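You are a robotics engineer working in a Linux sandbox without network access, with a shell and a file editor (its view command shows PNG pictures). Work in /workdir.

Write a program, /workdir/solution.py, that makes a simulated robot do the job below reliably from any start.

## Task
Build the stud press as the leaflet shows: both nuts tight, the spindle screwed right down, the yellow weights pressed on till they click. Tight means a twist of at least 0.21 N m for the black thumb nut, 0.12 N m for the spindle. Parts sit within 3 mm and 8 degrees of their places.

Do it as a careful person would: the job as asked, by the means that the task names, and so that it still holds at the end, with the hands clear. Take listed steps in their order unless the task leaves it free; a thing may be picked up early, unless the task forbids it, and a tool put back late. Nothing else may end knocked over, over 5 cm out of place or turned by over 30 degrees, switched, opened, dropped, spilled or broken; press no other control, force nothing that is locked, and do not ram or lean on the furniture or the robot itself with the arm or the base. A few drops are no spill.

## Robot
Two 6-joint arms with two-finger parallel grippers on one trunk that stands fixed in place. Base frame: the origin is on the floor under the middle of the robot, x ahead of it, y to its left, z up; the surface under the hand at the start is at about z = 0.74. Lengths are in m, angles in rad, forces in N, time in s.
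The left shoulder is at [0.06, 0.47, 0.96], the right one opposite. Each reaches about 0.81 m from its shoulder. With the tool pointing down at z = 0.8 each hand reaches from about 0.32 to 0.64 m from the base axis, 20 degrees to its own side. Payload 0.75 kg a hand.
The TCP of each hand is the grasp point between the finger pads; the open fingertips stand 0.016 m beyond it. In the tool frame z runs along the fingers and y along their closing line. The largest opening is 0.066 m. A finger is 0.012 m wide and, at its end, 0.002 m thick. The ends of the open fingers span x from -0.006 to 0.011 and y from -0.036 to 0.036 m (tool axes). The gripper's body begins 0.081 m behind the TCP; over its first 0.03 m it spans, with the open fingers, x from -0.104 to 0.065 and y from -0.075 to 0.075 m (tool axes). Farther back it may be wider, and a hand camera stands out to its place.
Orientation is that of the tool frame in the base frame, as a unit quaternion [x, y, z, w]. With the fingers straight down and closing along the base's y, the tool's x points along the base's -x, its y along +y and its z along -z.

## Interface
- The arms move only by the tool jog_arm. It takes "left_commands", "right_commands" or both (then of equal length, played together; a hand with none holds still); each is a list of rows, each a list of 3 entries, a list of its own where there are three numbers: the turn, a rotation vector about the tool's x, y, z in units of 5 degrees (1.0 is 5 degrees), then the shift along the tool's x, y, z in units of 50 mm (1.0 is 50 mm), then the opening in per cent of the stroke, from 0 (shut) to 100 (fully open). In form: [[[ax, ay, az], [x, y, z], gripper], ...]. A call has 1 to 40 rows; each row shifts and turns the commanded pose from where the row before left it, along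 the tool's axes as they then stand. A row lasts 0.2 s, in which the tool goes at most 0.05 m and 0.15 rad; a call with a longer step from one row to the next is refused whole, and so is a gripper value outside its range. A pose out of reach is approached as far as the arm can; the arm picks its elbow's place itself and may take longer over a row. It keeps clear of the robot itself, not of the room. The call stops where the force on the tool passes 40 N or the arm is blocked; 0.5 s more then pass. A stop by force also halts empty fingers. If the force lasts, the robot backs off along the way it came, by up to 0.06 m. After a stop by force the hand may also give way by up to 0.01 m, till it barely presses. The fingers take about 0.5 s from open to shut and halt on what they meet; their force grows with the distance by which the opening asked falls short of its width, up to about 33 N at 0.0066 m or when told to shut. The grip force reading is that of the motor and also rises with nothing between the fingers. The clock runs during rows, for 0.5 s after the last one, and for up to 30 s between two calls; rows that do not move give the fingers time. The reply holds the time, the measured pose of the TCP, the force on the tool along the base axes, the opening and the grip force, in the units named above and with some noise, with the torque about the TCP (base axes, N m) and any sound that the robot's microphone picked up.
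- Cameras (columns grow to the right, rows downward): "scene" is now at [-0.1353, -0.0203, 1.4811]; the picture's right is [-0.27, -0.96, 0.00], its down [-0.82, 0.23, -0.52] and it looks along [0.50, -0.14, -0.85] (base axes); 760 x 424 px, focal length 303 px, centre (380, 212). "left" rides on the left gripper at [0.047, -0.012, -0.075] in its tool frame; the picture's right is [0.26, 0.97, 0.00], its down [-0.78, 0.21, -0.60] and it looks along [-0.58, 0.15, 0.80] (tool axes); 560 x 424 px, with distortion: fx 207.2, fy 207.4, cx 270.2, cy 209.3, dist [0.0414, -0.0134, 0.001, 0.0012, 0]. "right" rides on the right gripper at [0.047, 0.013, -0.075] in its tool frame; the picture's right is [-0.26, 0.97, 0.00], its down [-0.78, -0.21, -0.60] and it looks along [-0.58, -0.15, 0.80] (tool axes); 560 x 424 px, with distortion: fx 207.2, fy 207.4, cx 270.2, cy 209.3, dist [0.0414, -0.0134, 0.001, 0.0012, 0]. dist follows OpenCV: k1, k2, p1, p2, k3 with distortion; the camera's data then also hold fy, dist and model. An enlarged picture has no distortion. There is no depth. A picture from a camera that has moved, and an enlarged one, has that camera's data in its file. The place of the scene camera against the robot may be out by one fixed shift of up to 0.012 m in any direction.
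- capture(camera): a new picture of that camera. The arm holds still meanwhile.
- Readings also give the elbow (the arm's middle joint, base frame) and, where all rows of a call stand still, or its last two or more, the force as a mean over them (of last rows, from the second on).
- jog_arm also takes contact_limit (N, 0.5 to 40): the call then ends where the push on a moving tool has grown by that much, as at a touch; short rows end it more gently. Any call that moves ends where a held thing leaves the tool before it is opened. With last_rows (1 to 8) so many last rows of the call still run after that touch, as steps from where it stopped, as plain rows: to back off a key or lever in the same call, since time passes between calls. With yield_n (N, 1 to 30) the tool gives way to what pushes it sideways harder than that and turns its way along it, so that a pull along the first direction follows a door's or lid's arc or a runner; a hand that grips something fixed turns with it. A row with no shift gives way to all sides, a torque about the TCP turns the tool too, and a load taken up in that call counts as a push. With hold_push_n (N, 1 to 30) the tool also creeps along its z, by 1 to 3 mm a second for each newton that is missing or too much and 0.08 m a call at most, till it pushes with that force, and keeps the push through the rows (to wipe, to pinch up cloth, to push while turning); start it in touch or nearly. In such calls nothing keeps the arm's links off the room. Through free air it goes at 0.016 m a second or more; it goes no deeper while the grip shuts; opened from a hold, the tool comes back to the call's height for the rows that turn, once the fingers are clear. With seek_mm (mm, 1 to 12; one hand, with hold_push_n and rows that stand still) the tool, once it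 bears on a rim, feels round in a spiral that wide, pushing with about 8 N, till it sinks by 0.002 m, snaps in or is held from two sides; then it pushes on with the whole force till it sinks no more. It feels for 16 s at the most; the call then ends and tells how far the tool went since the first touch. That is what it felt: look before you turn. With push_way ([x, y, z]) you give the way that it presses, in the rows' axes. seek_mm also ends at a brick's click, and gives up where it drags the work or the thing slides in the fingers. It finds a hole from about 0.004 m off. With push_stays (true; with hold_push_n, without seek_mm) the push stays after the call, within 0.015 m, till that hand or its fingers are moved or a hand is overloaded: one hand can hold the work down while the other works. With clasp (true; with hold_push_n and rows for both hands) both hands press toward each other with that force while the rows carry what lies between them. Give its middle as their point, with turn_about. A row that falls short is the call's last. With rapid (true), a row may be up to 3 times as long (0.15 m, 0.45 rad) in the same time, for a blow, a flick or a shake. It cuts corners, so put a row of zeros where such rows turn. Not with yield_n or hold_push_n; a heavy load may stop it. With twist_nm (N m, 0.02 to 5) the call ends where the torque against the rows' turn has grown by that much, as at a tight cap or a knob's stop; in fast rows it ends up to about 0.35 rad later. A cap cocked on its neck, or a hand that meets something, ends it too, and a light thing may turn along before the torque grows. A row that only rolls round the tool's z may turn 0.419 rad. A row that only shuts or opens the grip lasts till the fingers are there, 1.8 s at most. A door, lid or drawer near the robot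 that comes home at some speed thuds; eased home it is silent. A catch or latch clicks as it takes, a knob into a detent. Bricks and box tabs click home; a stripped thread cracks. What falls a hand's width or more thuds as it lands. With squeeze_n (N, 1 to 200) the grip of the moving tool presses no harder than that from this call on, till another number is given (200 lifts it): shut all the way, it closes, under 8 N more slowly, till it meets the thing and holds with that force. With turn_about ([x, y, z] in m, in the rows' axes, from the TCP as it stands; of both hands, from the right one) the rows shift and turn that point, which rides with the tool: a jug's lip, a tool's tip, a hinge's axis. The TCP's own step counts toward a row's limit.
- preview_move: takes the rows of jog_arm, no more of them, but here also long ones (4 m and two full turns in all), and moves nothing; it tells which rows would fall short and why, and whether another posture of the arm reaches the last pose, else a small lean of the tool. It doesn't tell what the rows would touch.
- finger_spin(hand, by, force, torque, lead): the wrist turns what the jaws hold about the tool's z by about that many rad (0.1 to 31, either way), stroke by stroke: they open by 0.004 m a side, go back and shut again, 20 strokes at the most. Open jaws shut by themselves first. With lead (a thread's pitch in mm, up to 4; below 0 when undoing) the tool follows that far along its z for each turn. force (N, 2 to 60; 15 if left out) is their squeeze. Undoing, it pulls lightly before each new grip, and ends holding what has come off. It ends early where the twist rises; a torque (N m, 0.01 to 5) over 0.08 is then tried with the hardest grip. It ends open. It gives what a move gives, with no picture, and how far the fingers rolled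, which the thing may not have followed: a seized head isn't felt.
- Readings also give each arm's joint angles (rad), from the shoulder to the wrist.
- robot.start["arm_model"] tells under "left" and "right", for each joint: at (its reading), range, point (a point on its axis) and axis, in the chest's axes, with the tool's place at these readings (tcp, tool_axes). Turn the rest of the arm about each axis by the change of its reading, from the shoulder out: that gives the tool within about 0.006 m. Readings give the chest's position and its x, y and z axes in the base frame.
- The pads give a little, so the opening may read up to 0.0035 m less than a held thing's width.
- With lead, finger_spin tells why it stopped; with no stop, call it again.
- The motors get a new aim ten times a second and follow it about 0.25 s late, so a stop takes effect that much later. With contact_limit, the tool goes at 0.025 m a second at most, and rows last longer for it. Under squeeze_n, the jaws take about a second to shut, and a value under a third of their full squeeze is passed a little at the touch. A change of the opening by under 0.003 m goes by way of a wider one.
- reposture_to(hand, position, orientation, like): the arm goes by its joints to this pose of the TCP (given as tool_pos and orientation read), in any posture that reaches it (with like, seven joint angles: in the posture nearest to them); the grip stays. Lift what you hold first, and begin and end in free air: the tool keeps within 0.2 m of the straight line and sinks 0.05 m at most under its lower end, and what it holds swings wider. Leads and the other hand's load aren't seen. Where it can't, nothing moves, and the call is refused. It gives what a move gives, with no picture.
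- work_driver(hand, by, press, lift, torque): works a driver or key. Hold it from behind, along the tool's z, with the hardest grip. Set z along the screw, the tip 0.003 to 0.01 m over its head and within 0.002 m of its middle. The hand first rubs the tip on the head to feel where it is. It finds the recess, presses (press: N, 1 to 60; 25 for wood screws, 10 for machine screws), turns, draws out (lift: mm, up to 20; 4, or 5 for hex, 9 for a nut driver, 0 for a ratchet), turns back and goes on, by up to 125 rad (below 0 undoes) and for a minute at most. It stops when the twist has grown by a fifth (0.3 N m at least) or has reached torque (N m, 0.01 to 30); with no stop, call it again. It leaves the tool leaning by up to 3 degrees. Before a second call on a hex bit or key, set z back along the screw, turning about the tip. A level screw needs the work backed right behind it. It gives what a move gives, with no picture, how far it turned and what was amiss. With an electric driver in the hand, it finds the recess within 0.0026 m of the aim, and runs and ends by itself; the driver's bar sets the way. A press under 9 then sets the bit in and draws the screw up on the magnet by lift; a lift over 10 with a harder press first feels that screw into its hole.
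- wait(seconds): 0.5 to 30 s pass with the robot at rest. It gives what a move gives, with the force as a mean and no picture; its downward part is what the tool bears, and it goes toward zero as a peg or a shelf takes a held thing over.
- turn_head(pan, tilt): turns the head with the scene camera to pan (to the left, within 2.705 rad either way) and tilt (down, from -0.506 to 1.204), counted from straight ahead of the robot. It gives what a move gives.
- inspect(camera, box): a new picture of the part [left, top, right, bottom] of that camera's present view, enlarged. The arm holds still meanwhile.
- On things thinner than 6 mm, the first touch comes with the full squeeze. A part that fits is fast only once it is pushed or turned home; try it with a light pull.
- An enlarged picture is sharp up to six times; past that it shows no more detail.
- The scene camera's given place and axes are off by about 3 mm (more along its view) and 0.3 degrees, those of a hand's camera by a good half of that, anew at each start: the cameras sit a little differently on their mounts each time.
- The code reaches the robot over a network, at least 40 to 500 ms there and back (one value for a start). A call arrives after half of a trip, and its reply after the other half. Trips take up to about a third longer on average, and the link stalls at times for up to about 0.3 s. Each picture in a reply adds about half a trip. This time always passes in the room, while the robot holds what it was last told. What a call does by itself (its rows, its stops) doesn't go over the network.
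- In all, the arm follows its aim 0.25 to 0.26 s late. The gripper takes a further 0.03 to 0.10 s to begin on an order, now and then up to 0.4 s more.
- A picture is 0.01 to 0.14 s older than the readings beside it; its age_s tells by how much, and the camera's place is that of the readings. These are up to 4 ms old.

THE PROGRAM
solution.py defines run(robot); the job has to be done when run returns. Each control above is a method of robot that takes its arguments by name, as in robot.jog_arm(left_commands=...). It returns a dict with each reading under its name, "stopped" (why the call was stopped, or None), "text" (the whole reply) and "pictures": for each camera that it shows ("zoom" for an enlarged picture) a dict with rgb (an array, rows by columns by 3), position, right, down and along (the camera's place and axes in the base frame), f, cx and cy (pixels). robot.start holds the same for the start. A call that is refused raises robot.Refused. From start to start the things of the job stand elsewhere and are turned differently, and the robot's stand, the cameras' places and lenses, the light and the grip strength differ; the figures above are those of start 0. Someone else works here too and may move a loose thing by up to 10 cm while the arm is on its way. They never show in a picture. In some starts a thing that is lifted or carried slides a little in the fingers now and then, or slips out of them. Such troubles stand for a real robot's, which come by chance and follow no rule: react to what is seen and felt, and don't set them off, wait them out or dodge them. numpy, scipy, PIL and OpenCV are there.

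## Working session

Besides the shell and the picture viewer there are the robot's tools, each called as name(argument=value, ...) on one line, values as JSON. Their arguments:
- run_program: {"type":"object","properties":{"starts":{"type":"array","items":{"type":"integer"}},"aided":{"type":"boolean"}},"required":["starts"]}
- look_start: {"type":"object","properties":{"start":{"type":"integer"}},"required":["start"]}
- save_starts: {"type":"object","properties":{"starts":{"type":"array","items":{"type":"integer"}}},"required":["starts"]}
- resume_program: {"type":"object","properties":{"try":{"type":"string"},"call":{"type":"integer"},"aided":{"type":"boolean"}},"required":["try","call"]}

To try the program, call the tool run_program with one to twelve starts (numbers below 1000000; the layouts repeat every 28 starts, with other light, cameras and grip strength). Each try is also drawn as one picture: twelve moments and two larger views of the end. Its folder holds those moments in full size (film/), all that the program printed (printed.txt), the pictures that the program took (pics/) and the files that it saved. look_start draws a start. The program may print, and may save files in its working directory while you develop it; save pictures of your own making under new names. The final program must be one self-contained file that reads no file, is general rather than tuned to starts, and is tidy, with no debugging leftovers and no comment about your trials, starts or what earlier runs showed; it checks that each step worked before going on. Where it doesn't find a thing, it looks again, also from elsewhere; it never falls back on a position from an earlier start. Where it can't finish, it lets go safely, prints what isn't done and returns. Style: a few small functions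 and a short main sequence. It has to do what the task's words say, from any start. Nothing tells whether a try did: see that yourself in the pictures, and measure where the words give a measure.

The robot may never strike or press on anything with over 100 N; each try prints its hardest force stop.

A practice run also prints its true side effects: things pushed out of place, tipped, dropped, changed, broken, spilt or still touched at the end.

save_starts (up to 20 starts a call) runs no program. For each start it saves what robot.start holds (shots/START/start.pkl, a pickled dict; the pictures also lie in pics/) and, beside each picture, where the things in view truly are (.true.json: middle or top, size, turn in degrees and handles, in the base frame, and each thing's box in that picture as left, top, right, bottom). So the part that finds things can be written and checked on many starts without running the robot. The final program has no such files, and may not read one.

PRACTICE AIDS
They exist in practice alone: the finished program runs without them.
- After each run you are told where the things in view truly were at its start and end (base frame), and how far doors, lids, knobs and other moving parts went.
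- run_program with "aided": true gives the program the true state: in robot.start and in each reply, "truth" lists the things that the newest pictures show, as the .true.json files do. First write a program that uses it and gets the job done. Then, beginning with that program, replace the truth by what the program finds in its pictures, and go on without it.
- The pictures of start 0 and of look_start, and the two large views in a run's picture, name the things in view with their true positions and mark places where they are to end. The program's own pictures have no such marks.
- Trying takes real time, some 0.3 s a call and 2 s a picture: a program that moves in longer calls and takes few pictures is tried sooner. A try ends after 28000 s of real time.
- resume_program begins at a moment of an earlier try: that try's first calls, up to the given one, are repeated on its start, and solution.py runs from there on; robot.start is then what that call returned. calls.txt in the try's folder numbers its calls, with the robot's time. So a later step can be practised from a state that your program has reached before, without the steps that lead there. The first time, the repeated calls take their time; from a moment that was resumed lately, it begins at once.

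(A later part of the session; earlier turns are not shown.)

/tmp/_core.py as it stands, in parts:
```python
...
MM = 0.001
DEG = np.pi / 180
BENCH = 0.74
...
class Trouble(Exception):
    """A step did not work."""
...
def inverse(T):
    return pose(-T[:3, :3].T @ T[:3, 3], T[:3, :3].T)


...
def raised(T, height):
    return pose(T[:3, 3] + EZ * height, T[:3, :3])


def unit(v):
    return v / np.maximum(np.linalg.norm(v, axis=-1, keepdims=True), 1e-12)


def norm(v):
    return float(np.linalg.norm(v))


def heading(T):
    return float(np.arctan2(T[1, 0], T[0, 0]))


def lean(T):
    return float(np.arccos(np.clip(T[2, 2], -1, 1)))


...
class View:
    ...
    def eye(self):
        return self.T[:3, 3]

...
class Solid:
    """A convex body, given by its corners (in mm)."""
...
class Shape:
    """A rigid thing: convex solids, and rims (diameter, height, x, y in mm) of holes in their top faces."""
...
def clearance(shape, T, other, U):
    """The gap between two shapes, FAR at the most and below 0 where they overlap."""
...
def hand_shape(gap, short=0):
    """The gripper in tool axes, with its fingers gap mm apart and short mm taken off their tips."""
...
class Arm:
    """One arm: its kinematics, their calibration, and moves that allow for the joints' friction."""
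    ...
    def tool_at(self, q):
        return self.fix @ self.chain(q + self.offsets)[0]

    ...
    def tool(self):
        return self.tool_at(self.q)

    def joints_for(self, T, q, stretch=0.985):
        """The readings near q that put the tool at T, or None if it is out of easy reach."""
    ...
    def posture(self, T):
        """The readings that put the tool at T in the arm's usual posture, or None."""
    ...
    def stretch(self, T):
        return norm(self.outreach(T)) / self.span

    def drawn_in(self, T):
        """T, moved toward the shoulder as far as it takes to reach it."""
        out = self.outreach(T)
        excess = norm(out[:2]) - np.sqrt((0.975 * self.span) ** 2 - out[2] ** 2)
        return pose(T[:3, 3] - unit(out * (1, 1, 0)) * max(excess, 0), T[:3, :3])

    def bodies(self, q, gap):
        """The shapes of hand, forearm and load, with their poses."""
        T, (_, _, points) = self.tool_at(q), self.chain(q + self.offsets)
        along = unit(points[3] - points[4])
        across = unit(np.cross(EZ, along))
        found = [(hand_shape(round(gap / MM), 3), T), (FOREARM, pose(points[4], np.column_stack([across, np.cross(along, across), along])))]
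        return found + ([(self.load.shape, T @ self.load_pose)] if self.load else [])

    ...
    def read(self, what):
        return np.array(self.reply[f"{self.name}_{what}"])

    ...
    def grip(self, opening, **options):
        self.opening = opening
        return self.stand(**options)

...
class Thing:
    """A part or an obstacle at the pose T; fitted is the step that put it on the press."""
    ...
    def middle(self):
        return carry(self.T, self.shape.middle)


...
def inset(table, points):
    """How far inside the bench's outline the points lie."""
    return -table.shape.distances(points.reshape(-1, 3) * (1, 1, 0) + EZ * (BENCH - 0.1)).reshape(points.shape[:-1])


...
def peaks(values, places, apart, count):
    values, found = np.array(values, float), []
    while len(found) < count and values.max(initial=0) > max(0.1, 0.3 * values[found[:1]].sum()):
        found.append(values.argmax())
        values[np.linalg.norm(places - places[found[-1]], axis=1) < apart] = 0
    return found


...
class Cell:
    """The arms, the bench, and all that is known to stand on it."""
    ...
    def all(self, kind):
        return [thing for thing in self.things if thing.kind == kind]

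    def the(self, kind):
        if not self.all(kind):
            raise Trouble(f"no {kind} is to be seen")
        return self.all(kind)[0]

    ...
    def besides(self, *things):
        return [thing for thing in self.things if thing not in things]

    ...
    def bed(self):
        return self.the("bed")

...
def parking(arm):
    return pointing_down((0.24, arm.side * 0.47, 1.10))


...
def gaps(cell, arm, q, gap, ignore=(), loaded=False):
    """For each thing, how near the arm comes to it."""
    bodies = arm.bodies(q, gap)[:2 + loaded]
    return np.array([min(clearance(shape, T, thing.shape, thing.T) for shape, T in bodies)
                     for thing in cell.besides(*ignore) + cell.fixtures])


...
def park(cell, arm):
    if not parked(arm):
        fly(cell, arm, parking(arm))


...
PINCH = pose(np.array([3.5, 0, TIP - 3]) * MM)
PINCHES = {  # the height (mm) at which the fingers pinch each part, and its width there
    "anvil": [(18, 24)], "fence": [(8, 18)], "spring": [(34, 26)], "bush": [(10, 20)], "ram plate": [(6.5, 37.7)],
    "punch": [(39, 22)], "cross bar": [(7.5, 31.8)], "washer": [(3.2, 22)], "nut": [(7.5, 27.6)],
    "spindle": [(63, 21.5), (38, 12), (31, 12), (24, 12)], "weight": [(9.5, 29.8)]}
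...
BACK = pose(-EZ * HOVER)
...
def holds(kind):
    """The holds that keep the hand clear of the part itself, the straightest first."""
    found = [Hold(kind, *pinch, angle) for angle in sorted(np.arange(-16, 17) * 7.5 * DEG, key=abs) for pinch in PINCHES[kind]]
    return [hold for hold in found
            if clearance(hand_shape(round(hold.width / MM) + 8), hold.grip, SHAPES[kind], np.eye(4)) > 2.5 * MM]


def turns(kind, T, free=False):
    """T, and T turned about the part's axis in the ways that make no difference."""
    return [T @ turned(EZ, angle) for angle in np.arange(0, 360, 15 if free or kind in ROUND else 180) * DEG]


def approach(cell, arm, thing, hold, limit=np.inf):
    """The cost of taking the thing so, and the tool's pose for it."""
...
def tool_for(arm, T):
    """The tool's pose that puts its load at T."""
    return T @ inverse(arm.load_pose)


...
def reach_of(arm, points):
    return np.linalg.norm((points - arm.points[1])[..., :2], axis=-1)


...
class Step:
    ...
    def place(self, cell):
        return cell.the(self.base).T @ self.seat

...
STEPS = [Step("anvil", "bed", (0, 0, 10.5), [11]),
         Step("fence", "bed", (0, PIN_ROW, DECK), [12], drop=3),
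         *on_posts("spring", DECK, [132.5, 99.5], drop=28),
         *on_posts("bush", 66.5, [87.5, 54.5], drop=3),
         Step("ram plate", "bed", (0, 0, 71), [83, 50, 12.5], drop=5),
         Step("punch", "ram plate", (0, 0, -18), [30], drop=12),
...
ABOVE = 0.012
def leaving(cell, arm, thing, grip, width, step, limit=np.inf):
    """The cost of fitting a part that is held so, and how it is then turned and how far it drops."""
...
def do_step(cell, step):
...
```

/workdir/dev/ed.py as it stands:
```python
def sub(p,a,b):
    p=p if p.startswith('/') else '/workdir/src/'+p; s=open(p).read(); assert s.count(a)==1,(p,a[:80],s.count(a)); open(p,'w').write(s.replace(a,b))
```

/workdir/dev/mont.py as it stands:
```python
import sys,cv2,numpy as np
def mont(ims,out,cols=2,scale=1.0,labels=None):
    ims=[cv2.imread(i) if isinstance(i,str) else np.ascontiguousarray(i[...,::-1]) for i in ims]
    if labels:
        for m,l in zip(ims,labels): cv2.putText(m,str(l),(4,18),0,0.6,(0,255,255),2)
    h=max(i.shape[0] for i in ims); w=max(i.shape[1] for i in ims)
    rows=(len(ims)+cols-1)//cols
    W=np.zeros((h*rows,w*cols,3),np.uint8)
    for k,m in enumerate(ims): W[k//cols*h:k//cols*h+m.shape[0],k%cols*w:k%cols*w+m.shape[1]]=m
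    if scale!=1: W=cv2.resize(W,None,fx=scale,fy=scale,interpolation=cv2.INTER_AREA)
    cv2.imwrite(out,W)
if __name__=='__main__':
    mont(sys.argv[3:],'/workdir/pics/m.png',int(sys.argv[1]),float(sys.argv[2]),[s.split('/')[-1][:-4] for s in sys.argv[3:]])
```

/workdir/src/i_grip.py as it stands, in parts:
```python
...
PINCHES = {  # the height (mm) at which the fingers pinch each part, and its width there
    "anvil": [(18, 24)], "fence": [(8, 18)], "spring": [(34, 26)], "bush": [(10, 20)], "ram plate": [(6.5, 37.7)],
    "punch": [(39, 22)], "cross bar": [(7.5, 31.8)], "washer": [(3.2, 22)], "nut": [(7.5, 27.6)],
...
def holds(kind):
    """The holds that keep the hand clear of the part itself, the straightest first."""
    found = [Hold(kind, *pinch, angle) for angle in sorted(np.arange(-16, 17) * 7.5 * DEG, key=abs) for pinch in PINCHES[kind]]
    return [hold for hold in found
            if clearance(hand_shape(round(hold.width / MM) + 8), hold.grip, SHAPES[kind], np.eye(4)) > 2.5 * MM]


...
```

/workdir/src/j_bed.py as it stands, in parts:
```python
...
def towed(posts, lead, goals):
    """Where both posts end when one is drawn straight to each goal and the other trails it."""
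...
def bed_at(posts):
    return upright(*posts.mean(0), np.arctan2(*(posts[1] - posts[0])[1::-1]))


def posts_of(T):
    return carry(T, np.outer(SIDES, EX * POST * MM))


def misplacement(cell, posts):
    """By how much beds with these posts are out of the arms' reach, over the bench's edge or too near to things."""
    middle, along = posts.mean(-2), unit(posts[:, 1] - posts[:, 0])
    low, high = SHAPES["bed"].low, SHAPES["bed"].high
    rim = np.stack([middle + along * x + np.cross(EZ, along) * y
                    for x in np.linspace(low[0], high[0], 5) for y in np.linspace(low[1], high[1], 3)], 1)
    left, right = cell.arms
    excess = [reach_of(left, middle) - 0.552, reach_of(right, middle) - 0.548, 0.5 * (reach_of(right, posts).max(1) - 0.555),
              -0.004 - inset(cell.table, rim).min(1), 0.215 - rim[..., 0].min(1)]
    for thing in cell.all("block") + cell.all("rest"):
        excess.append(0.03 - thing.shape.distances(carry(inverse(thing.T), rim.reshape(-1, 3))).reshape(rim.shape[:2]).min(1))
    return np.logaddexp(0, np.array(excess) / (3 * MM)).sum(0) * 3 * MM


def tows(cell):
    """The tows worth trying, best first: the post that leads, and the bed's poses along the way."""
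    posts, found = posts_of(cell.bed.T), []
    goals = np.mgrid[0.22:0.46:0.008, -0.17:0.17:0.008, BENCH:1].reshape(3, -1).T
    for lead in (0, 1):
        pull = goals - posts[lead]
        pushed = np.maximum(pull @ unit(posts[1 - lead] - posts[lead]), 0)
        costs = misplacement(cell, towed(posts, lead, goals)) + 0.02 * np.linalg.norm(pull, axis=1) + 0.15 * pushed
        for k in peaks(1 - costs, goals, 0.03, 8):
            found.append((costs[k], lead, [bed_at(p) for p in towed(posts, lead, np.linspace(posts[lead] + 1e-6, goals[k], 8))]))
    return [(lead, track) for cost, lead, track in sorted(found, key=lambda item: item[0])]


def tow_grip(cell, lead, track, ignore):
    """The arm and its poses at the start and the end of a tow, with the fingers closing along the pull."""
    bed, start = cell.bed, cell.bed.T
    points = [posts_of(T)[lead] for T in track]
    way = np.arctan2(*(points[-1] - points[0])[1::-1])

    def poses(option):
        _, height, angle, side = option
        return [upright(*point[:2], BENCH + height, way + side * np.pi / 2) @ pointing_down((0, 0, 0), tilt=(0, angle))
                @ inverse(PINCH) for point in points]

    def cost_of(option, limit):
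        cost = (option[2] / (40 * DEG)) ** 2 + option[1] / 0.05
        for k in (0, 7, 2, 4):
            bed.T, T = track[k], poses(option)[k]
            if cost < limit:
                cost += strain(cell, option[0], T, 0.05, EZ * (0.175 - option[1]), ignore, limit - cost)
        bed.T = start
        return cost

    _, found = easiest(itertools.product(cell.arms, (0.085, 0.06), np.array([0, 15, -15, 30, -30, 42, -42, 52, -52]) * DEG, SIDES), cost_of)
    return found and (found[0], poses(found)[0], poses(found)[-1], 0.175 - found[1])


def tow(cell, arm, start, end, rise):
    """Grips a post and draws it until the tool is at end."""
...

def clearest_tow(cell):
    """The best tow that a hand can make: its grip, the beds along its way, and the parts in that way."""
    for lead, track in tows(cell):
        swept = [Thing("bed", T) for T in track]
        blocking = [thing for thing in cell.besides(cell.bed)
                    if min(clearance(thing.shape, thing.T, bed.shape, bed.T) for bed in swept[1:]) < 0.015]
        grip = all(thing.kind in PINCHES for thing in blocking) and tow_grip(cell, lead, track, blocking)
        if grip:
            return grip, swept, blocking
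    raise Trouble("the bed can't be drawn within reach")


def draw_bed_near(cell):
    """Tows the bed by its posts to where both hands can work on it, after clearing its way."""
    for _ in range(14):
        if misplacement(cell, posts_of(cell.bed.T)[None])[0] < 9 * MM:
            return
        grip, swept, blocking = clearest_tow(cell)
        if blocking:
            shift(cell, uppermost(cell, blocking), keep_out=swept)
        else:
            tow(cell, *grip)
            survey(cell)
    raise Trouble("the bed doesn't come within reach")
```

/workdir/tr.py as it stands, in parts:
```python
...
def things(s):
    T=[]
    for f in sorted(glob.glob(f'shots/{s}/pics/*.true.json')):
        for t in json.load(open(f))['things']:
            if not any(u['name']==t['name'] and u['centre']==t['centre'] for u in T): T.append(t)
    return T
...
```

```bash
cd /workdir; cat > dev/virt.py <<'EOF'
"""virtual run: perfect arms and eyes; audits gaps.  usage: virt.py [-v] starts"""
from lib import *
import lib, traceback, copy
G=lib.__dict__; V='-v' in sys.argv
class Refused(Exception): pass
class Bot:
    Refused=Refused
    def __init__(s,n): s.start=pickle.load(open(f'shots/{n}/start.pkl','rb'))
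S=type('S',(),{})()
def say(*a):
    if V: print('   ',*a)
def audit(arm,q):
    cell=S.cell; names=('hand','forearm','load')
    for name,(shape,T) in zip(names,arm.bodies(q,arm.gap)):
        for t in cell.things+cell.fixtures:
            if t is S.target and name=='hand': continue
            if name=='load' and (S.mode in('put','pick','set')): continue
            g=clearance(shape,T,t.shape,t.T)
            if g<2*MM:
                k=(S.tag,S.mode,name,t.kind if t is not cell.table else 'table'); S.close[k]=min(S.close.get(k,1),g)
def follow(arm,path,still=0,free=True,**o):
    for q in path:
        if S.mode!='tow':
            audit(arm,(q+arm.q)/2); audit(arm,q)
        arm.q=q
    S.time+=0.2*(len(path)+still)+0.8; return True
def play(arm,rows,**o):
    S.time+=0.2*len(rows)+0.8; arm.reply=dict(stopped='torque' if 'twist_nm' in o and S.seated else None,text='')
    arm.gap=max(arm.opening,S.width if arm.opening==0 else 0); arm.snapped=True; return True
_roll=Arm.roll
def roll(arm,by,rate=0.4,**o):
    arm.q=arm.q-np.eye(6)[5]*arm.side*by; assert abs(arm.q[5])<3.06,arm.q; return _roll(arm,by,rate,**o)
Arm.follow,Arm.play,Arm.roll=follow,play,roll
def stub(f): G[f.__name__]=f; return f
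def wrap(name,mode,before=None,after=None):
    f=G[name]
    def g(*a,**k):
        old=S.mode; S.mode=mode or old
        if before: before(*a,**k)
        try: r=f(*a,**k)
        finally: S.mode=old
        if after: after(r,*a,**k)
        return r
    G[name]=g
@stub
def measure(cell,arm,thing,spread): S.time+=2; return True
@stub
def check_load(cell,arm): S.time+=2
@stub
def sight(cell,arm,step): S.time+=3
@stub
def survey(cell):
    for arm in cell.arms: park(cell,arm)
    S.time+=40
@stub
def height_of(cell,arm,thing):
    S.n+=1; S.seated=S.n>2; return 0 if S.seated else 0.004
def b_pick(cell,arm,thing,hold):
    S.width,S.target=hold.width,thing; S.line+=f' {thing.kind[:3]}{arm.name[0].upper()}{hold.angle/DEG:.0f}'; S.tag=thing.kind
wrap('pick','pick',b_pick)
wrap('fly','fly')
def a_set(r,cell,arm,*a,**k): t=cell.things[-1]; S.line+=f'>({t.T[0,3]*100:.0f},{t.T[1,3]*100:.0f}{",lying" if lean(t.T)>1 else ""})'
wrap('set_down','set',None,a_set)
def b_tow(cell,arm,start,end,rise): S.width,S.target=0.0137,cell.bed; S.tag='tow'
def a_tow(r,cell,arm,start,end,rise):
    cell.bed.T=S.swept[-1].T; S.line+=f' TOW{arm.name[0].upper()}{np.arccos(-start[2,2])/DEG:.0f}>({cell.bed.T[0,3]*100:.0f},{cell.bed.T[1,3]*100:.0f},{heading(cell.bed.T)/DEG:.0f})'
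wrap('tow','tow',b_tow,a_tow)
wrap('clearest_tow',None,None,lambda r,c:setattr(S,'swept',r[1]))
wrap('pass_gate','put'); wrap('push_home','put')
def b_screw(cell,thing): S.n,S.seated,S.width,S.target=0,False,holds(thing.kind)[0].width,thing
wrap('screw_down','screw',b_screw)
def layout(n):
    d=pickle.load(open(f'pics/lay{n}.pkl','rb')); cell=Cell(Bot(n)); sol=lambda c:Shape(Solid(c/MM))
    cell.things=[Thing(k,T,None if c is None else sol(c)) for k,T,c in d['things']]
    cell.table=Thing('obstacle',np.eye(4),sol(d['table'])); cell.fixtures.append(cell.table)
    for arm in cell.arms: arm.q=arm.posture(parking(arm))
    return cell
if __name__=='__main__':
  for n in [int(a) for a in sys.argv[1:] if a.isdigit()]:
    S.cell=cell=layout(n); S.close={}; S.time=0; S.line=f'start {n} bed({cell.bed.T[0,3]*100:.0f},{cell.bed.T[1,3]*100:.0f},{heading(cell.bed.T)/DEG:.0f}):'; S.mode=S.tag=S.target=None; S.seated=False; t0=time.time(); slow=[]
    for step in STEPS:
        t1=time.time()
        try: do_step(cell,step)
        except Exception as e:
            S.line+=f' !!{step.kind}: {e}'
            if not isinstance(e,Trouble): S.line+='\n'+traceback.format_exc()[-700:]
            break
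        if time.time()-t1>20: slow.append(f'{step.kind} {time.time()-t1:.0f}s')
    print(S.line,f'| sim {S.time:.0f}s cpu {time.time()-t0:.0f}s',slow)
    if S.close: print('    close:',', '.join(f"{'/'.join(map(str,k))} {v/MM:.1f}" for k,v in S.close.items()))
    sys.stdout.flush()
EOF
./py -c "
from lib import *
for k in PINCHES: print(k,[(round(h.angle/DEG),round((h.grip@PINCH)[2,3]/MM)) for h in holds(k)])
"; timeout 500 ./py dev/virt.py 13 2>&1 | tail -20
```

```text
anvil [(0, 18), (-7, 18), (7, 18), (-15, 18), (15, 18), (-22, 18), (22, 18), (-30, 18), (30, 18), (-38, 18), (38, 18), (-45, 18), (45, 18), (-52, 18), (52, 18), (-60, 18), (60, 18), (-68, 18), (68, 18), (-75, 18), (75, 18), (-82, 18), (82, 18), (-90, 18), (90, 18), (-98, 18), (98, 18), (-105, 18), (105, 18), (-112, 18), (112, 18), (-120, 18), (120, 18)]
fence [(0, 8), (-7, 8), (7, 8), (-15, 8), (15, 8), (-22, 8), (22, 8), (-30, 8), (30, 8), (-38, 8), (38, 8), (-45, 8), (45, 8), (-52, 8), (52, 8), (-60, 8), (60, 8), (-68, 8), (68, 8), (-75, 8), (75, 8), (-82, 8), (82, 8), (-90, 8), (90, 8), (-98, 8), (98, 8), (-105, 8), (105, 8), (-112, 8), (112, 8), (-120, 8), (120, 8)]
spring [(0, 34), (-7, 34), (7, 34), (-15, 34), (15, 34), (-22, 34), (22, 34), (-30, 34), (30, 34), (-38, 34), (38, 34), (-45, 34), (45, 34), (-52, 34), (52, 34), (-60, 34), (60, 34), (-68, 34), (68, 34), (-75, 34), (75, 34), (-82, 34), (82, 34), (-90, 34), (90, 34), (-98, 34), (98, 34), (-105, 34), (105, 34), (-112, 34), (112, 34), (-120, 34), (120, 34)]
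bush []
ram plate [(0, 6), (-7, 6), (7, 7), (-15, 6), (15, 6), (-22, 6), (22, 6), (-30, 6), (30, 6), (-38, 6), (38, 6), (-45, 6), (45, 6), (-52, 6), (52, 7), (-60, 6), (60, 6), (-68, 6), (68, 6), (-75, 6), (75, 6), (-82, 6), (82, 6), (-90, 6), (90, 6), (-98, 6), (98, 6), (-105, 6), (105, 6), (-112, 6), (112, 6), (-120, 6), (120, 6)]
punch [(0, 39), (-7, 39), (7, 39), (-15, 39), (15, 39), (-22, 39), (22, 39), (-30, 39), (30, 39), (-38, 39), (38, 39), (-45, 39), (45, 39), (-52, 39), (52, 39), (-60, 39), (60, 39), (-68, 39), (68, 39), (-75, 39), (75, 39), (-82, 39), (82, 39), (-90, 39), (90, 39), (-98, 39), (98, 39), (-105, 39), (105, 39), (-112, 39), (112, 39), (-120, 39), (120, 39)]
cross bar [(0, 7), (-7, 8), (7, 8), (-15, 7), (15, 8), (-22, 8), (22, 8), (-30, 8), (30, 7), (-38, 8), (38, 8), (-45, 7), (45, 8), (-52, 8), (52, 7), (-60, 7), (60, 8), (-68, 8), (68, 8), (-75, 8), (75, 8), (-82, 8), (82, 8), (-90, 8), (90, 8), (-98, 8), (98, 8), (-105, 8), (105, 8), (-112, 8), (112, 8), (-120, 8), (120, 8)]
washer [(0, 3), (-7, 3), (7, 3), (-15, 3), (15, 3), (-22, 3), (22, 3), (-30, 3), (30, 3), (-38, 3), (38, 3), (-45, 3), (45, 3), (-52, 3), (52, 3), (-60, 3), (60, 3), (-68, 3), (68, 3), (-75, 3), (75, 3), (-82, 3), (82, 3), (-90, 3), (90, 3), (-98, 3), (98, 3), (-105, 3), (105, 3), (-112, 3), (112, 3), (-120, 3), (120, 3)]
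nut [(0, 7), (-7, 8), (7, 8), (-15, 7), (15, 8), (-22, 8), (22, 8), (-30, 8), (30, 7), (-38, 8), (38, 8), (-45, 7), (45, 8), (-52, 8), (52, 7), (-60, 7), (60, 8), (-68, 8), (68, 8), (-75, 8), (75, 8), (-82, 8), (82, 8), (-90, 8), (90, 8), (-98, 8), (98, 8), (-105, 8), (105, 8), (-112, 8), (112, 8), (-120, 8), (120, 8)]
spindle [(0, 63), (-7, 63), (7, 63), (-15, 63), (15, 63), (-22, 63), (22, 63), (-30, 63), (30, 63), (-38, 63), (38, 63), (38, 24), (-45, 63), (-45, 24), (45, 63), (45, 31), (45, 24), (-52, 63), (-52, 31), (-52, 24), (52, 63), (52, 31), (52, 24), (-60, 63), (-60, 31), (-60, 24), (60, 63), (60, 38), (60, 31), (60, 24), (-68, 63), (-68, 38), (-68, 31), (-68, 24), (68, 63), (68, 38), (68, 31), (68, 24), (-75, 63), (-75, 38), (-75, 31), (-75, 24), (75, 63), (75, 38), (75, 31), (75, 24), (-82, 63), (-82, 38), (-82, 31), (-82, 24), (82, 63), (82, 38), (82, 31), (82, 24), (-90, 63), (-90, 38), (-90, 31), (-90, 24), (90, 63), (90, 38), (90, 31), (90, 24), (-98, 63), (-98, 38), (-98, 31), (-98, 24), (98, 63), (98, 38), (98, 31), (98, 24), (-105, 63), (-105, 38), (-105, 31), (-105, 24), (105, 63), (105, 38), (105, 31), (105, 24), (-112, 63), (-112, 38), (-112, 31), (-112, 24), (112, 63), (112, 38), (112, 31), (112, 24), (-120, 63), (-120, 38), (-120, 31), (-120, 24), (120, 63), (120, 38), (120, 31), (120, 24)]
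weight [(0, 10), (-7, 10), (7, 9), (-15, 10), (15, 10), (-22, 10), (22, 10), (-30, 10), (30, 10), (-38, 10), (38, 10), (-45, 10), (45, 10), (-52, 10), (52, 10), (-60, 10), (60, 10), (-68, 10), (68, 10), (-75, 10), (75, 10), (-82, 10), (82, 10), (-90, 10), (90, 10), (-98, 10), (98, 10), (-105, 10), (105, 10), (-112, 10), (112, 10), (-120, 10), (120, 10)]
start 13 bed(41,3,113): fenL0>(28,12) TOWL0>(31,-0,179) anvL0 fenL0 sprR-30 sprR-30 !!bush: neither hand can bring the bush to its place | sim 276s cpu 36s []
```

```bash
cd /workdir; ./py - <<'EOF'
from ed import sub
sub('i_grip.py','"bush": [(10, 20)]','"bush": [(11, 20)]')
sub('i_grip.py','hand_shape(round(hold.width / MM) + 8), hold.grip','hand_shape(round(hold.opening / MM)), hold.grip')
EOF
(timeout 560 ./py dev/virt.py 13 0 2 3 5 6 > /tmp/v1 2>&1 &  timeout 560 ./py dev/virt.py 8 9 10 11 12 4 > /tmp/v2 2>&1; wait); cat /tmp/v1 /tmp/v2 | cut -c1-900
```

```text
start 13 bed(41,3,113): fenL0>(28,12) TOWL0>(31,-0,179) anvL0 fenL0 sprR-30 sprR-30 busR-7 busR0 ramL7 punL52 croL0 wasR0 wasR7 nutR-7 nutR0 spiL-7 weiR0 weiR-7 | sim 965s cpu 117s []
start 0 bed(50,-14,-175): busR0>(34,-20) TOWR15>(35,-1,137) TOWR0>(36,-0,146) TOWL0>(35,-1,152) TOWL0>(35,-1,152) TOWL0>(35,-1,152) TOWL0>(35,-1,152) TOWL0>(35,-1,152) TOWL0>(35,-1,152) TOWL0>(35,-1,152) TOWL0>(35,-1,152) TOWL0>(35,-1,152) TOWL0>(35,-1,152) TOWL0>(35,-1,152) !!anvil: the bed doesn't come within reach | sim 835s cpu 9s []
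start 2 bed(45,-13,-79): fenR0>(28,-10) croL0>(38,18) ramL0>(30,20) TOWR15>(32,-1,-42) anvL22 fenR0 sprR-30 sprR-30 busR0 busR-15 ramL0 punL-7 croL0 wasR0 wasR7 nutR0 nutR7 spiL-90>(36,32,lying) spiL-52 weiR0 weiR-15 | sim 1078s cpu 126s []
    close: anvil/put/hand/bed 1.7
start 3 bed(45,-1,-84): fenL0>(30,34) TOWL15>(32,1,-16) anvL0 fenL7 sprR-30 sprR-30 busR0 busR-7 ramL7 punL0 croL0 wasR7 wasR7 nutR7 nutR-7 spiL52 weiR0 weiR-15 | sim 967s cpu 91s []
start 5 bed(34,-11,-106): TOWR0>(30,-2,-69) anvL22 fenR0 sprR-30 sprR-30 busR0 busR7 ramL15>(32,14) ramL0 punL-105>(27,11,lying) punL52 croR0 wasR7 wasR7 nutR0 nutR7 spiL-7 weiR0 weiR15 | sim 1024s cpu 110s ['punch 27s']
    close: anvil/put/hand/bed 1.7
start 6 bed(46,6,-81): sprL0>(28,10) busR0>(34,-16) ramL0>(30,20) TOWR30>(32,-2,-148) TOWR0>(31,-2,-153) TOWR15>(32,-2,-160) anvL0 !!fence: neither hand can take the fence | sim 350s cpu 12s []
start 8 bed(42,-2,-70): TOWL15>(35,-0,-33) TOWL0>(35,-0,-33) TOWL0>(35,-0,-33) TOWL0>(35,-0,-33) TOWL0>(35,-0,-33) TOWL0>(35,-0,-33) TOWL0>(35,-0,-33) TOWL0>(35,-0,-33) TOWL0>(35,-0,-33) TOWL0>(35,-0,-33) TOWL0>(35,-0,-33) TOWL0>(35,-0,-33) TOWL0>(35,-0,-33) TOWL0>(35,-0,-33) !!anvil: the bed doesn't come within reach | sim 856s cpu 13s []
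start 9 bed(51,1,85): croL0>(36,14) fenR0>(32,-14) TOWR30>(34,-1,10) TOWL0>(34,0,2) TOWR15>(35,-1,-4) TOWL0>(34,-1,-4) TOWL0>(34,-1,-4) TOWL0>(34,-1,-4) TOWL0>(34,-1,-4) TOWL0>(34,-1,-4) TOWL0>(34,-1,-4) TOWL0>(34,-1,-4) TOWL0>(34,-1,-4) TOWL0>(34,-1,-4) !!anvil: the bed doesn't come within reach | sim 822s cpu 13s []
start 10 bed(50,-1,-76): sprR0>(30,-12) busR0>(36,-12) ramL0>(38,14) TOWL15>(33,-1,-2) anvL22 fenR0 sprL-30 sprR-38 busR0 busR-7 ramL7 punL0 croL0 wasR0 wasR7 nutR0 nutR-7 spiL52 weiR0 weiR-7 | sim 1061s cpu 106s []
    close: anvil/put/hand/bed 1.7
start 11 bed(57,-11,174): busR0>(32,-14) nutR0>(40,-26) ramL0>(38,18) TOWR15>(34,-0,153) TOWL0>(34,-0,153) TOWL0>(34,-0,153) TOWL0>(34,-0,153) TOWL0>(34,-0,153) TOWL0>(34,-0,153) TOWL0>(34,-0,153) TOWL0>(34,-0,153) TOWL0>(34,-0,153) TOWL0>(34,-0,153) TOWL0>(34,-0,153) !!anvil: the bed doesn't come within reach | sim 787s cpu 11s []
start 12 bed(43,-3,69): nutR0>(32,-14) TOWR0>(31,-2,2) anvL0 fenR0 sprR-30 sprR-30 busR0 busR7 ramL0 punL0 croL0 wasR0 wasR7 nutR0 nutR0 spiL52 weiR0 weiR0 | sim 961s cpu 114s []
start 4 bed(53,14,-81): sprR0>(34,-16) busR-7>(40,-16) nutL0>(32,12) nutR0>(36,-22) fenL0>(34,18) TOWL15>(35,-1,-144) TOWL15>(35,-1,-144) TOWL15>(35,-1,-144) TOWL15>(35,-1,-144) TOWL15>(35,-1,-144) TOWL15>(35,-1,-144) TOWL15>(35,-1,-144) TOWL15>(35,-1,-144) TOWL15>(35,-1,-144) !!anvil: the bed doesn't come within reach | sim 739s cpu 17s []
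```

```bash
cd /workdir; ./py - <<'EOF'
from ed import sub
sub('j_bed.py','''    return [(lead, track) for cost, lead, track in sorted(found, key=lambda item: item[0])]
''','''    return sorted(found, key=lambda item: item[0])
''')
sub('j_bed.py','''    """The tows worth trying, best first: the post that leads, and the bed's poses along the way."""''','''    """The tows worth trying, best first: the cost, the post that leads, and the bed's poses along the way."""''')
sub('j_bed.py','''def clearest_tow(cell):
    """The best tow that a hand can make: its grip, the beds along its way, and the parts in that way."""
    for lead, track in tows(cell):
        swept''','''def best_tow(cell):
    """The best tow that a hand can make, if one helps: its grip, the beds along its way, and the parts in that way."""
    now = misplacement(cell, posts_of(cell.bed.T)[None])[0]
    for cost, lead, track in tows(cell):
        if now < 7 * MM or cost > now - 3 * MM:
            return None
        swept''')
sub('j_bed.py','''            return grip, swept, blocking
    raise Trouble("the bed can't be drawn within reach")
''','''            return grip, swept, blocking
    return None
''')
sub('j_bed.py','''        if misplacement(cell, posts_of(cell.bed.T)[None])[0] < 9 * MM:
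            return
        grip, swept, blocking = clearest_tow(cell)
''','''        found = best_tow(cell)
        if not found:
            return
        grip, swept, blocking = found
''')
sub('/workdir/dev/virt.py',"wrap('clearest_tow',None,None,lambda r,c:setattr(S,'swept',r[1]))","wrap('best_tow',None,None,lambda r,c:setattr(S,'swept',r and r[1]))")
sub('/workdir/dev/virt.py',"{heading(cell.bed.T)/DEG:.0f})'\nwrap('tow'","{heading(cell.bed.T)/DEG:.0f};{misplacement(cell,posts_of(cell.bed.T)[None])[0]/MM:.0f})'\nwrap('tow'")
EOF
(timeout 570 ./py dev/virt.py 0 8 9 > /tmp/v1 2>&1 &  timeout 570 ./py dev/virt.py 11 4 1 7 > /tmp/v2 2>&1; wait); cat /tmp/v1 /tmp/v2 | cut -c1-900; python3 dev/mont.py 1 0.5 pics/f6.png pics/f4.png
```

```text
start 0 bed(50,-14,-175): busR0>(34,-20) TOWR15>(35,-1,137;20) anvL22 fenR-38>(46,-22) fenR0 sprR-30 sprR-30 busR0 busR-7 ramL7 punL52 croL-7 wasR0 wasR0 nutR0 nutR-7 !!spindle: neither hand can take the spindle | sim 810s cpu 98s []
    close: anvil/put/hand/bed 1.7
start 8 bed(42,-2,-70): TOWL15>(35,-0,-33;12) anvL22 !!anvil: the left arm finds no way there | sim 66s cpu 8s []
start 9 bed(51,1,85): croL0>(36,14) fenR0>(32,-14) TOWR30>(34,-1,10;26) TOWL0>(34,0,2;19) anvL0 fenR-7 sprL-30 sprR-30 busR0 busR15 ramL7 punL0 croL0 wasR0 wasR-7 nutR0 nutR-15 !!nut: the left hand can't turn the nut | sim 822s cpu 98s []
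start 11 bed(57,-11,174): busR0>(32,-14) nutR0>(40,-26) ramL0>(38,18) TOWR15>(34,-0,153;9) anvL22 fenL-7 sprR-30 sprR-30 busR-7 busR0 ramL7 punL0 croL-7 wasR0 wasR0 nutR0 nutR0 spiL-90>(40,36,lying) spiL-52 weiR0 weiR-15 | sim 1063s cpu 124s []
    close: anvil/put/hand/bed 1.7
start 4 bed(53,14,-81): sprR0>(34,-16) busR-7>(40,-16) nutL0>(32,12) nutR0>(36,-22) fenL0>(34,18) TOWL15>(35,-1,-144;35) anvL0 fenL0 !!fence: there is no free spot for the fence | sim 303s cpu 23s []
start 1 bed(47,16,-88): busL0>(28,12) fenR0>(40,-28) nutL0>(28,18) sprR-22>(34,-14) TOWL15>(31,-2,-135;12) anvL0 fenR0 sprR-30 sprR-30 busL0 busL-30 ramL7 punL0 croL7 wasR7 wasR0 nutL0 nutR0 !!spindle: no spindle is to be seen | sim 909s cpu 106s []
start 7 bed(42,-11,-109): fenL0>(28,12) croL0>(38,22) TOWR15>(32,-1,-47;1) anvL22 fenL0 sprR-30 sprR-30 busR0 busR-7 ramL0 punL105>(48,35,lying) punL52 croL0 wasR0 wasR7 nutR0 nutR0 !!spindle: no spindle is to be seen | sim 855s cpu 106s ['punch 35s']
    close: anvil/put/hand/bed 1.7
```

View /workdir/pics/m.png

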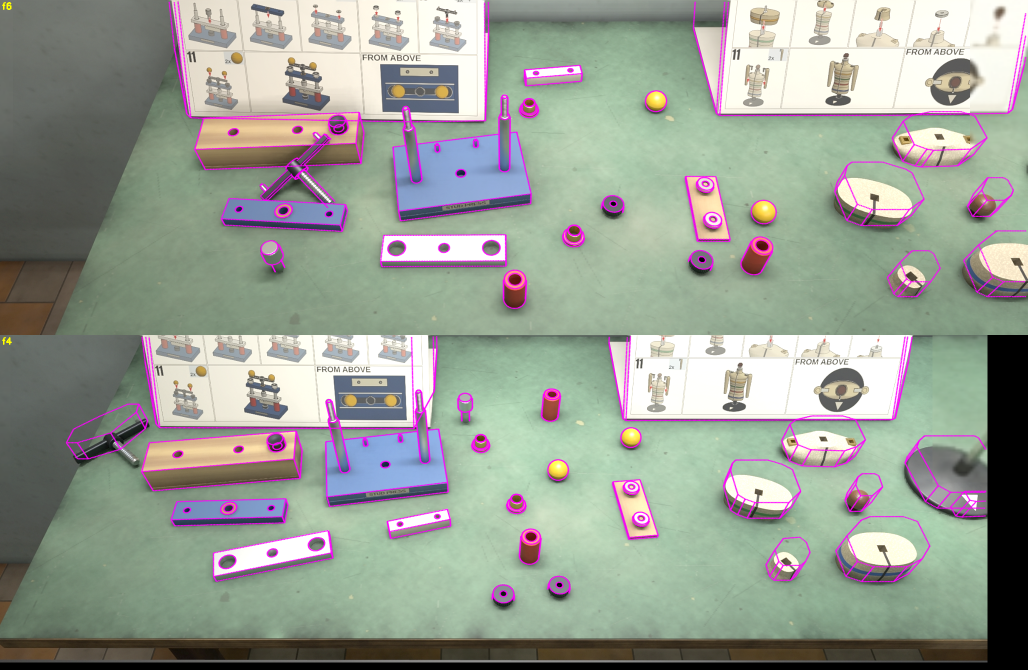

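```bash
cd /workdir; ./py - <<'EOF'
from ed import sub
sub('j_bed.py','''    left, right = cell.arms
    excess = [reach_of(left, middle) - 0.552, reach_of(right, middle) - 0.548, 0.5 * (reach_of(right, posts).max(1) - 0.555),
              -0.004 - inset(cell.table, rim).min(1), 0.215 - rim[..., 0].min(1)]
''','''    left, right = (reach_of(arm, np.concatenate([posts, middle[:, None]], 1)).T for arm in cell.arms)
    excess = [*(np.minimum(left, right)[:2] - 0.545), left[2] - 0.548, *(0.3 * (right - [[0.585], [0.585], [0.55]])),
              -0.004 - inset(cell.table, rim).min(1), 0.215 - rim[..., 0].min(1)]
''')
sub('j_bed.py','''    return np.logaddexp(0, np.array(excess) / (3 * MM)).sum(0) * 3 * MM''','''    return np.logaddexp(0, np.array(excess) / (2 * MM)).sum(0) * 2 * MM''')
sub('/workdir/dev/virt.py',"    for step in STEPS:","    for step in STEPS[:int(os.environ.get('N',99))]:")
sub('/workdir/dev/virt.py',"import lib, traceback, copy","import lib, traceback, copy, os")
sub('/workdir/dev/virt.py',"            S.line+=f' !!{step.kind}: {e}'","            S.line+=f' !!{step.kind}: {e}'; pickle.dump(([(t.kind,t.T,t.shape.corners if t.kind=='obstacle' else None,t.fitted and STEPS.index(t.fitted)) for t in cell.things],[(a.q,a.load and a.load.kind,a.load_pose) for a in cell.arms]),open(f'/tmp/fail{n}.pkl','wb'))")
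EOF
(N=2 timeout 570 ./py dev/virt.py 0 1 2 3 4 5 6 > /tmp/v1 2>&1 &  N=2 timeout 570 ./py dev/virt.py 7 8 9 10 11 12 13 > /tmp/v2 2>&1; wait); cat /tmp/v1 /tmp/v2 | grep -v close | cut -c1-900
./py - <<'EOF'
from virt import *
for n in range(14):
    c=layout(n); t=c.table.shape; print(n,'edge %.0f'%(t.corners[:,0].min()*1000),'left %.0f'%(t.corners[:,1].max()*1000),[ (k,np.round(x.middle[:2]*1000).astype(int).tolist(),round(heading(x.T)/DEG),round(lean(x.T)/DEG)) for k in ('fence','spindle','punch','block') for x in c.all(k)])
EOF
```

```text
start 0 bed(50,-14,-175): busR0>(34,-20) ramL0>(36,24) TOWR15>(36,0,133;12) anvL22 fenR-38>(40,-16) fenR0 | sim 264s cpu 20s []
start 1 bed(47,16,-88): busL0>(28,12) fenR0>(40,-28) nutL0>(28,18) sprR-22>(34,-14) TOWL15>(32,-1,-135;2) anvL0 fenR0 | sim 309s cpu 24s ['anvil 21s']
start 2 bed(45,-13,-79): fenR0>(28,-10) croL0>(38,18) ramL0>(32,22) TOWR15>(32,-0,-43;0) anvL22 fenR0 | sim 257s cpu 18s []
start 3 bed(45,-1,-84): fenL0>(30,34) TOWL15>(31,-1,-9;2) anvL0 fenL7 | sim 172s cpu 12s []
start 4 bed(53,14,-81): sprR0>(34,-16) nutL0>(32,12) nutR0>(36,-22) fenL0>(34,18) TOWL15>(36,1,-146;19) anvL0 fenL0 | sim 291s cpu 19s []
start 5 bed(34,-11,-106): TOWR15>(31,-1,-75;0) anvL22 fenR0 | sim 143s cpu 10s []
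start 6 bed(46,6,-81): sprL0>(28,10) busR0>(32,-14) ramL0>(30,20) TOWR30>(32,-1,-151;2) anvL0 !!fence: neither hand can take the fence | sim 224s cpu 15s []
start 7 bed(42,-11,-109): fenL0>(28,14) croL0>(40,16) TOWR15>(32,-0,-48;0) anvL22 fenL0 | sim 209s cpu 16s []
start 8 bed(42,-2,-70): TOWL15>(35,0,-35;17) TOWR15>(35,-0,-42;10) TOWL0>(35,0,-48;5) anvL22 !!anvil: the left arm finds no way there | sim 192s cpu 10s []
start 9 bed(51,1,85): croL0>(36,14) fenR0>(32,-14) TOWR15>(34,3,0;25) TOWL30>(35,-1,-34;19) croL0>(36,18) TOWL0>(35,0,-45;7) anvL0 fenR7 | sim 380s cpu 19s []
start 10 bed(50,-1,-76): sprR0>(30,-12) busR0>(36,-12) ramL0>(38,14) TOWL15>(33,-1,-2;19) anvL22 fenR0 | sim 259s cpu 18s []
start 11 bed(57,-11,174): busR0>(32,-14) nutR0>(40,-26) ramL0>(38,18) TOWR15>(34,-0,153;18) TOWL0>(35,0,144;13) TOWR15>(35,-0,138;9) TOWL0>(35,0,132;5) anvL22 fenL0 | sim 441s cpu 18s []
start 12 bed(43,-3,69): ramL0>(32,20) TOWL30>(34,1,135;2) anvL22 fenR0 | sim 184s cpu 15s []
start 13 bed(41,3,113): nutR0>(32,-14) fenL0>(28,14) TOWR15>(32,-1,49;3) anvL0 fenL0 | sim 218s cpu 18s []
0 edge 256 left 440 [('fence', [687, -216], 170, 0), ('spindle', [512, 339], -54, 91), ('punch', [500, 234], -84, 88), ('block', [561, 229], -85, 0)]
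1 edge 206 left 614 [('fence', [317, -109], 131, 0), ('punch', [334, 167], 0, 0), ('block', [482, 383], -101, 0)]
2 edge 198 left 400 [('fence', [296, -83], 152, 0), ('spindle', [471, 308], 27, 89), ('punch', [448, 45], 0, 0), ('block', [522, 174], -89, 0)]
3 edge 200 left 444 [('fence', [316, -10], 92, 0), ('spindle', [416, 341], -174, 89), ('punch', [264, 127], 0, 0), ('block', [499, 240], -91, 0)]
4 edge 260 left 608 [('fence', [432, 86], 104, 0), ('punch', [640, 25], 0, 0), ('block', [537, 374], -83, 0)]
5 edge 170 left 362 [('fence', [426, -303], 46, 0), ('spindle', [459, 251], 92, 7), ('punch', [488, 24], 56, 90), ('block', [459, 137], -108, 0)]
6 edge 206 left 520 [('fence', [655, -74], 97, 0), ('spindle', [442, 252], 127, 65), ('punch', [323, 273], 0, 0), ('block', [514, 301], -87, 0)]
7 edge 196 left 404 [('fence', [289, 57], 9, 0), ('punch', [508, 292], 0, 91), ('block', [502, 159], -90, 0)]
8 edge 258 left 466 [('fence', [505, -268], 108, 0), ('spindle', [572, 303], 112, 87), ('punch', [447, 325], 0, 0), ('block', [580, 144], -89, 0)]
9 edge 258 left 394 [('fence', [334, -71], 62, 0), ('spindle', [470, 383], -107, 87), ('punch', [461, 256], 0, 0), ('block', [549, 271], -91, 0)]
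10 edge 242 left 454 [('fence', [333, -195], 110, 0), ('spindle', [588, 342], -138, 91), ('punch', [311, 192], 0, 0), ('block', [551, 210], -90, 0)]
11 edge 248 left 456 [('fence', [299, 158], 78, 0), ('spindle', [562, 346], 90, 89), ('punch', [313, 255], 0, 0), ('block', [541, 199], -97, 0)]
12 edge 208 left 458 [('fence', [420, -194], 81, 0), ('spindle', [492, 387], -19, 83), ('punch', [418, 187], 0, 0), ('block', [487, 233], -86, 0)]
13 edge 208 left 566 [('fence', [277, 107], 98, 0), ('spindle', [492, 345], 0, 1), ('punch', [431, 244], -86, 85), ('block', [491, 284], -90, 0)]
```

```bash
cd /workdir; ./py - <<'EOF'
from ed import sub
s=open('src/j_bed.py').read()
a=s.index('def tows(cell):'); b=s.index('def tow_grip(')
s=s[:a]+'''def tow_effort(posts, lead, goals):
    pull = goals - posts[lead]
    return 3 * MM + 0.02 * np.linalg.norm(pull, axis=1) + 0.15 * np.maximum(pull @ unit(posts[1 - lead] - posts[lead]), 0)


def prospect(cell, posts):
    """The misplacement that is left with these posts, or after one more short tow."""
    pulls = np.mgrid[-0.07:0.071:0.01, -0.09:0.091:0.01, 0:1].reshape(3, -1).T
    return min(misplacement(cell, posts[None])[0],
               *[(misplacement(cell, towed(posts, lead, posts[lead] + pulls)) + tow_effort(posts, lead, posts[lead] + pulls)).min()
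                 for lead in (0, 1)])


def tows(cell):
    """The tows worth trying, best first: the cost, the post that leads, and the bed's poses along the way."""
    posts, found = posts_of(cell.bed.T), []
    goals = np.mgrid[0.22:0.46:0.008, -0.17:0.17:0.008, BENCH:1].reshape(3, -1).T
    for lead in (0, 1):
        efforts = tow_effort(posts, lead, goals)
        for k in peaks(1 - misplacement(cell, towed(posts, lead, goals)) - efforts, goals, 0.02, 20):
            track = towed(posts, lead, np.linspace(posts[lead] + 1e-6, goals[k], 8))
            found.append((efforts[k] + prospect(cell, track[-1]), lead, [bed_at(pair) for pair in track]))
    return sorted(found, key=lambda item: item[0])


'''+s[b:]
s=s.replace('if now < 7 * MM or cost > now - 3 * MM:','if now < 6 * MM or cost > now - 2 * MM:').replace('-0.004 - inset','-0.006 - inset')
open('src/j_bed.py','w').write(s)
EOF
cat >> dev/virt.py <<'EOF'
def failed(n):
    cell=layout(n); th,ar=pickle.load(open(f'/tmp/fail{n}.pkl','rb'))
    cell.things=[Thing(k,T,None if c is None else Shape(Solid(c/MM))) for k,T,c,f in th]
    for t,x in zip(cell.things,th): t.fitted=None if x[3] is None else STEPS[x[3]]
    for a,(q,k,P) in zip(cell.arms,ar): a.q,a.load,a.load_pose=q,k and Thing(k,np.eye(4)),P
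    return cell
def why(cell,thing,top=8):
    out=[]
    for arm in cell.arms:
        for hold in holds(thing.kind):
            for U in turns(thing.kind,thing.T):
                T=U@hold.grip
                if abs(T[2,1])>0.5 or T[2,2]>-0.4: continue
                q=arm.posture(T)
                if q is None: out.append((-arm.stretch(T),arm.name,round(hold.angle/DEG),'stretch %.3f'%arm.stretch(T))); continue
                g=gaps(cell,arm,q,hold.opening,[thing]); k=g.argmin(); th=(cell.besides(thing)+cell.fixtures)[k]
                out.append((g[k],arm.name,round(hold.angle/DEG),round((hold.grip@PINCH)[2,3]/MM),'lean %.0f'%(np.arccos(-T[2,2])/DEG),'side %.2f'%T[2,1],'table' if th is cell.table else th.kind,'%.1f'%(g[k]/MM),'back',arm.joints_for(T@BACK,q) is not None))
    for o in sorted(out,key=lambda o:-o[0])[:top]: print('   ',o[1:])
EOF
./py - <<'EOF'
from virt import *
c=failed(8); arm=c.arms[0]; step=STEPS[0]; arm.hold=holds('anvil')[6]
f=leaving(c,arm,arm.load,inverse(arm.load_pose),0.024,step); goal=tool_for(arm,raised(step.place(c)@f[1][0],step.gates[0]+ABOVE)); end=arm.posture(goal)
print('q',arm.q,'end',end,arm.stretch(arm.tool),arm.stretch(goal))
for h in (0.85,0.9,0.95,1.0):
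    print(h,[ (arm.stretch(raised(arm.tool_at(f),h-arm.tool_at(f)[2,3])), arm.joints_for(arm.drawn_in(raised(arm.tool_at(f),h-arm.tool_at(f)[2,3])),f,1)) for f in (arm.q,end)])
c=layout(6); why(c,c.the('fence'))
c=layout(0); why(c,c.the('spindle'),12)
EOF
(N=1 timeout 570 ./py dev/virt.py 0 4 6 > /tmp/v1 2>&1 &  N=1 timeout 570 ./py dev/virt.py 8 9 10 11 > /tmp/v2 2>&1; wait); cat /tmp/v1 /tmp/v2 | grep -v close | cut -c1-900;  python3 dev/mont.py 2 0.45 pics/f0.png pics/f1.png pics/f7.png pics/f9.png
```

```text
start 0 bed(50,-14,-175): busR0>(34,-20) croL0>(42,22) ramL0>(36,24) TOWR15>(35,3,128;33) TOWL15>(32,-1,91;2) anvL-30 | sim 280s cpu 16s []
start 4 bed(53,14,-81): nutL0>(32,14) fenL0>(34,20) TOWL30>(35,6,-156;39) sprR0>(34,-16) nutR0>(36,-22) TOWR15>(33,-2,-116;18) TOWR15>(31,-0,-93;1) anvL0 | sim 361s cpu 20s ['anvil 20s']
start 6 bed(46,6,-81): sprL0>(28,10) busR0>(32,-14) ramL0>(30,20) TOWR30>(32,-1,-151;2) anvL0 | sim 224s cpu 15s []
start 8 bed(42,-2,-70): ramL0>(34,24) TOWL15>(35,4,-46;41) TOWL15>(32,-1,-86;1) anvL-30 | sim 205s cpu 12s []
start 9 bed(51,1,85): croL0>(36,20) TOWL30>(35,6,158;43) fenR0>(34,-14) TOWL15>(35,0,114;6) anvL22 | sim 245s cpu 13s []
start 10 bed(50,-1,-76): ramL0>(38,24) TOWL30>(33,4,-18;22) busR0>(38,-16) TOWL15>(33,0,-49;1) anvL22 | sim 247s cpu 15s []
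start 11 bed(57,-11,174): busR0>(32,-14) nutR0>(30,-8) fenL0>(40,28) ramL0>(40,34) TOWR15>(34,6,141;40) nutR0>(38,-14) TOWL15>(32,-1,97;1) anvL-30 | sim 357s cpu 17s []Traceback (most recent call last):
  File "<stdin>", line 3, in <module>
  File "/tmp/_core.py", line 58, in inverse
    return pose(-T[:3, :3].T @ T[:3, 3], T[:3, :3].T)
                 ~^^^^^^^^
TypeError: 'NoneType' object is not subscriptable
```

```bash
cd /workdir; ./py - <<'EOF'
from virt import *
c=failed(8); arm=c.arms[0]; th=c.the('anvil'); hold=holds('anvil')[6]
goal=approach(c,arm,th,hold)[1]@BACK; end=arm.posture(goal)
print('q',arm.q,'end',end,arm.stretch(arm.tool),arm.stretch(goal),goal[:3,3],arm.tool[:3,3])
for h in (0.95,1.0,1.1):
    print(h,[ (arm.stretch(raised(arm.tool_at(f),h-arm.tool_at(f)[2,3])), arm.joints_for(arm.drawn_in(raised(arm.tool_at(f),h-arm.tool_at(f)[2,3])),f,1)) for f in (arm.q,end)])
print(arm.limits.T, arm.span, arm.points)
c=layout(6); why(c,c.the('fence'))
c=failed(0); why(c,c.the('spindle'),12)
EOF
```

```text
q [-0.   -0.58  1.96 -0.    1.76 -0.  ] end [0.64 0.87 0.96 0.06 0.92 2.99] 0.6347080797905185 0.9278400843075227 [0.56 0.08 0.85] [0.24 0.47 1.1 ]
0.95 [(0.43180754049104497, array([-0.  , -0.54,  2.44, -0.  ,  1.24, -0.  ])), (0.9644669637197709, None)]
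1.0 [(0.4949421379701248, array([-0.  , -0.59,  2.3 , -0.  ,  1.43, -0.  ])), (0.9922485010929124, None)]
1.1 [(0.6347080797916335, array([-0.  , -0.58,  1.96, -0.  ,  1.76, -0.  ])), (1.0649623966774817, None)]
[[-3.05 -1.82  0.03 -3.05 -1.83 -3.05]
 [ 3.05  1.22  3.11  3.05  2.2   3.05]] 0.605844114998449 [[0.06 0.47 0.91]
 [0.06 0.47 0.96]
 [0.19 0.29 1.17]
 [0.3  0.12 1.18]
 [0.35 0.04 1.19]
 [0.35 0.04 1.08]]
    ('right', -60, 'stretch 1.089')
    ('right', 52, 'stretch 1.090')
    ('right', 60, 'stretch 1.090')
    ('right', -52, 'stretch 1.090')
    ('right', 45, 'stretch 1.093')
    ('right', -45, 'stretch 1.094')
    ('right', 38, 'stretch 1.100')
    ('right', -38, 'stretch 1.102')Traceback (most recent call last):
  File "<stdin>", line 9, in <module>
  File "/workdir/dev/virt.py", line 93, in failed
    cell=layout(n); th,ar=pickle.load(open(f'/tmp/fail{n}.pkl','rb'))
                                      ~~~~^^^^^^^^^^^^^^^^^^^^^^^^^^
FileNotFoundError: [Errno 2] No such file or directory: '/tmp/fail0.pkl'
```

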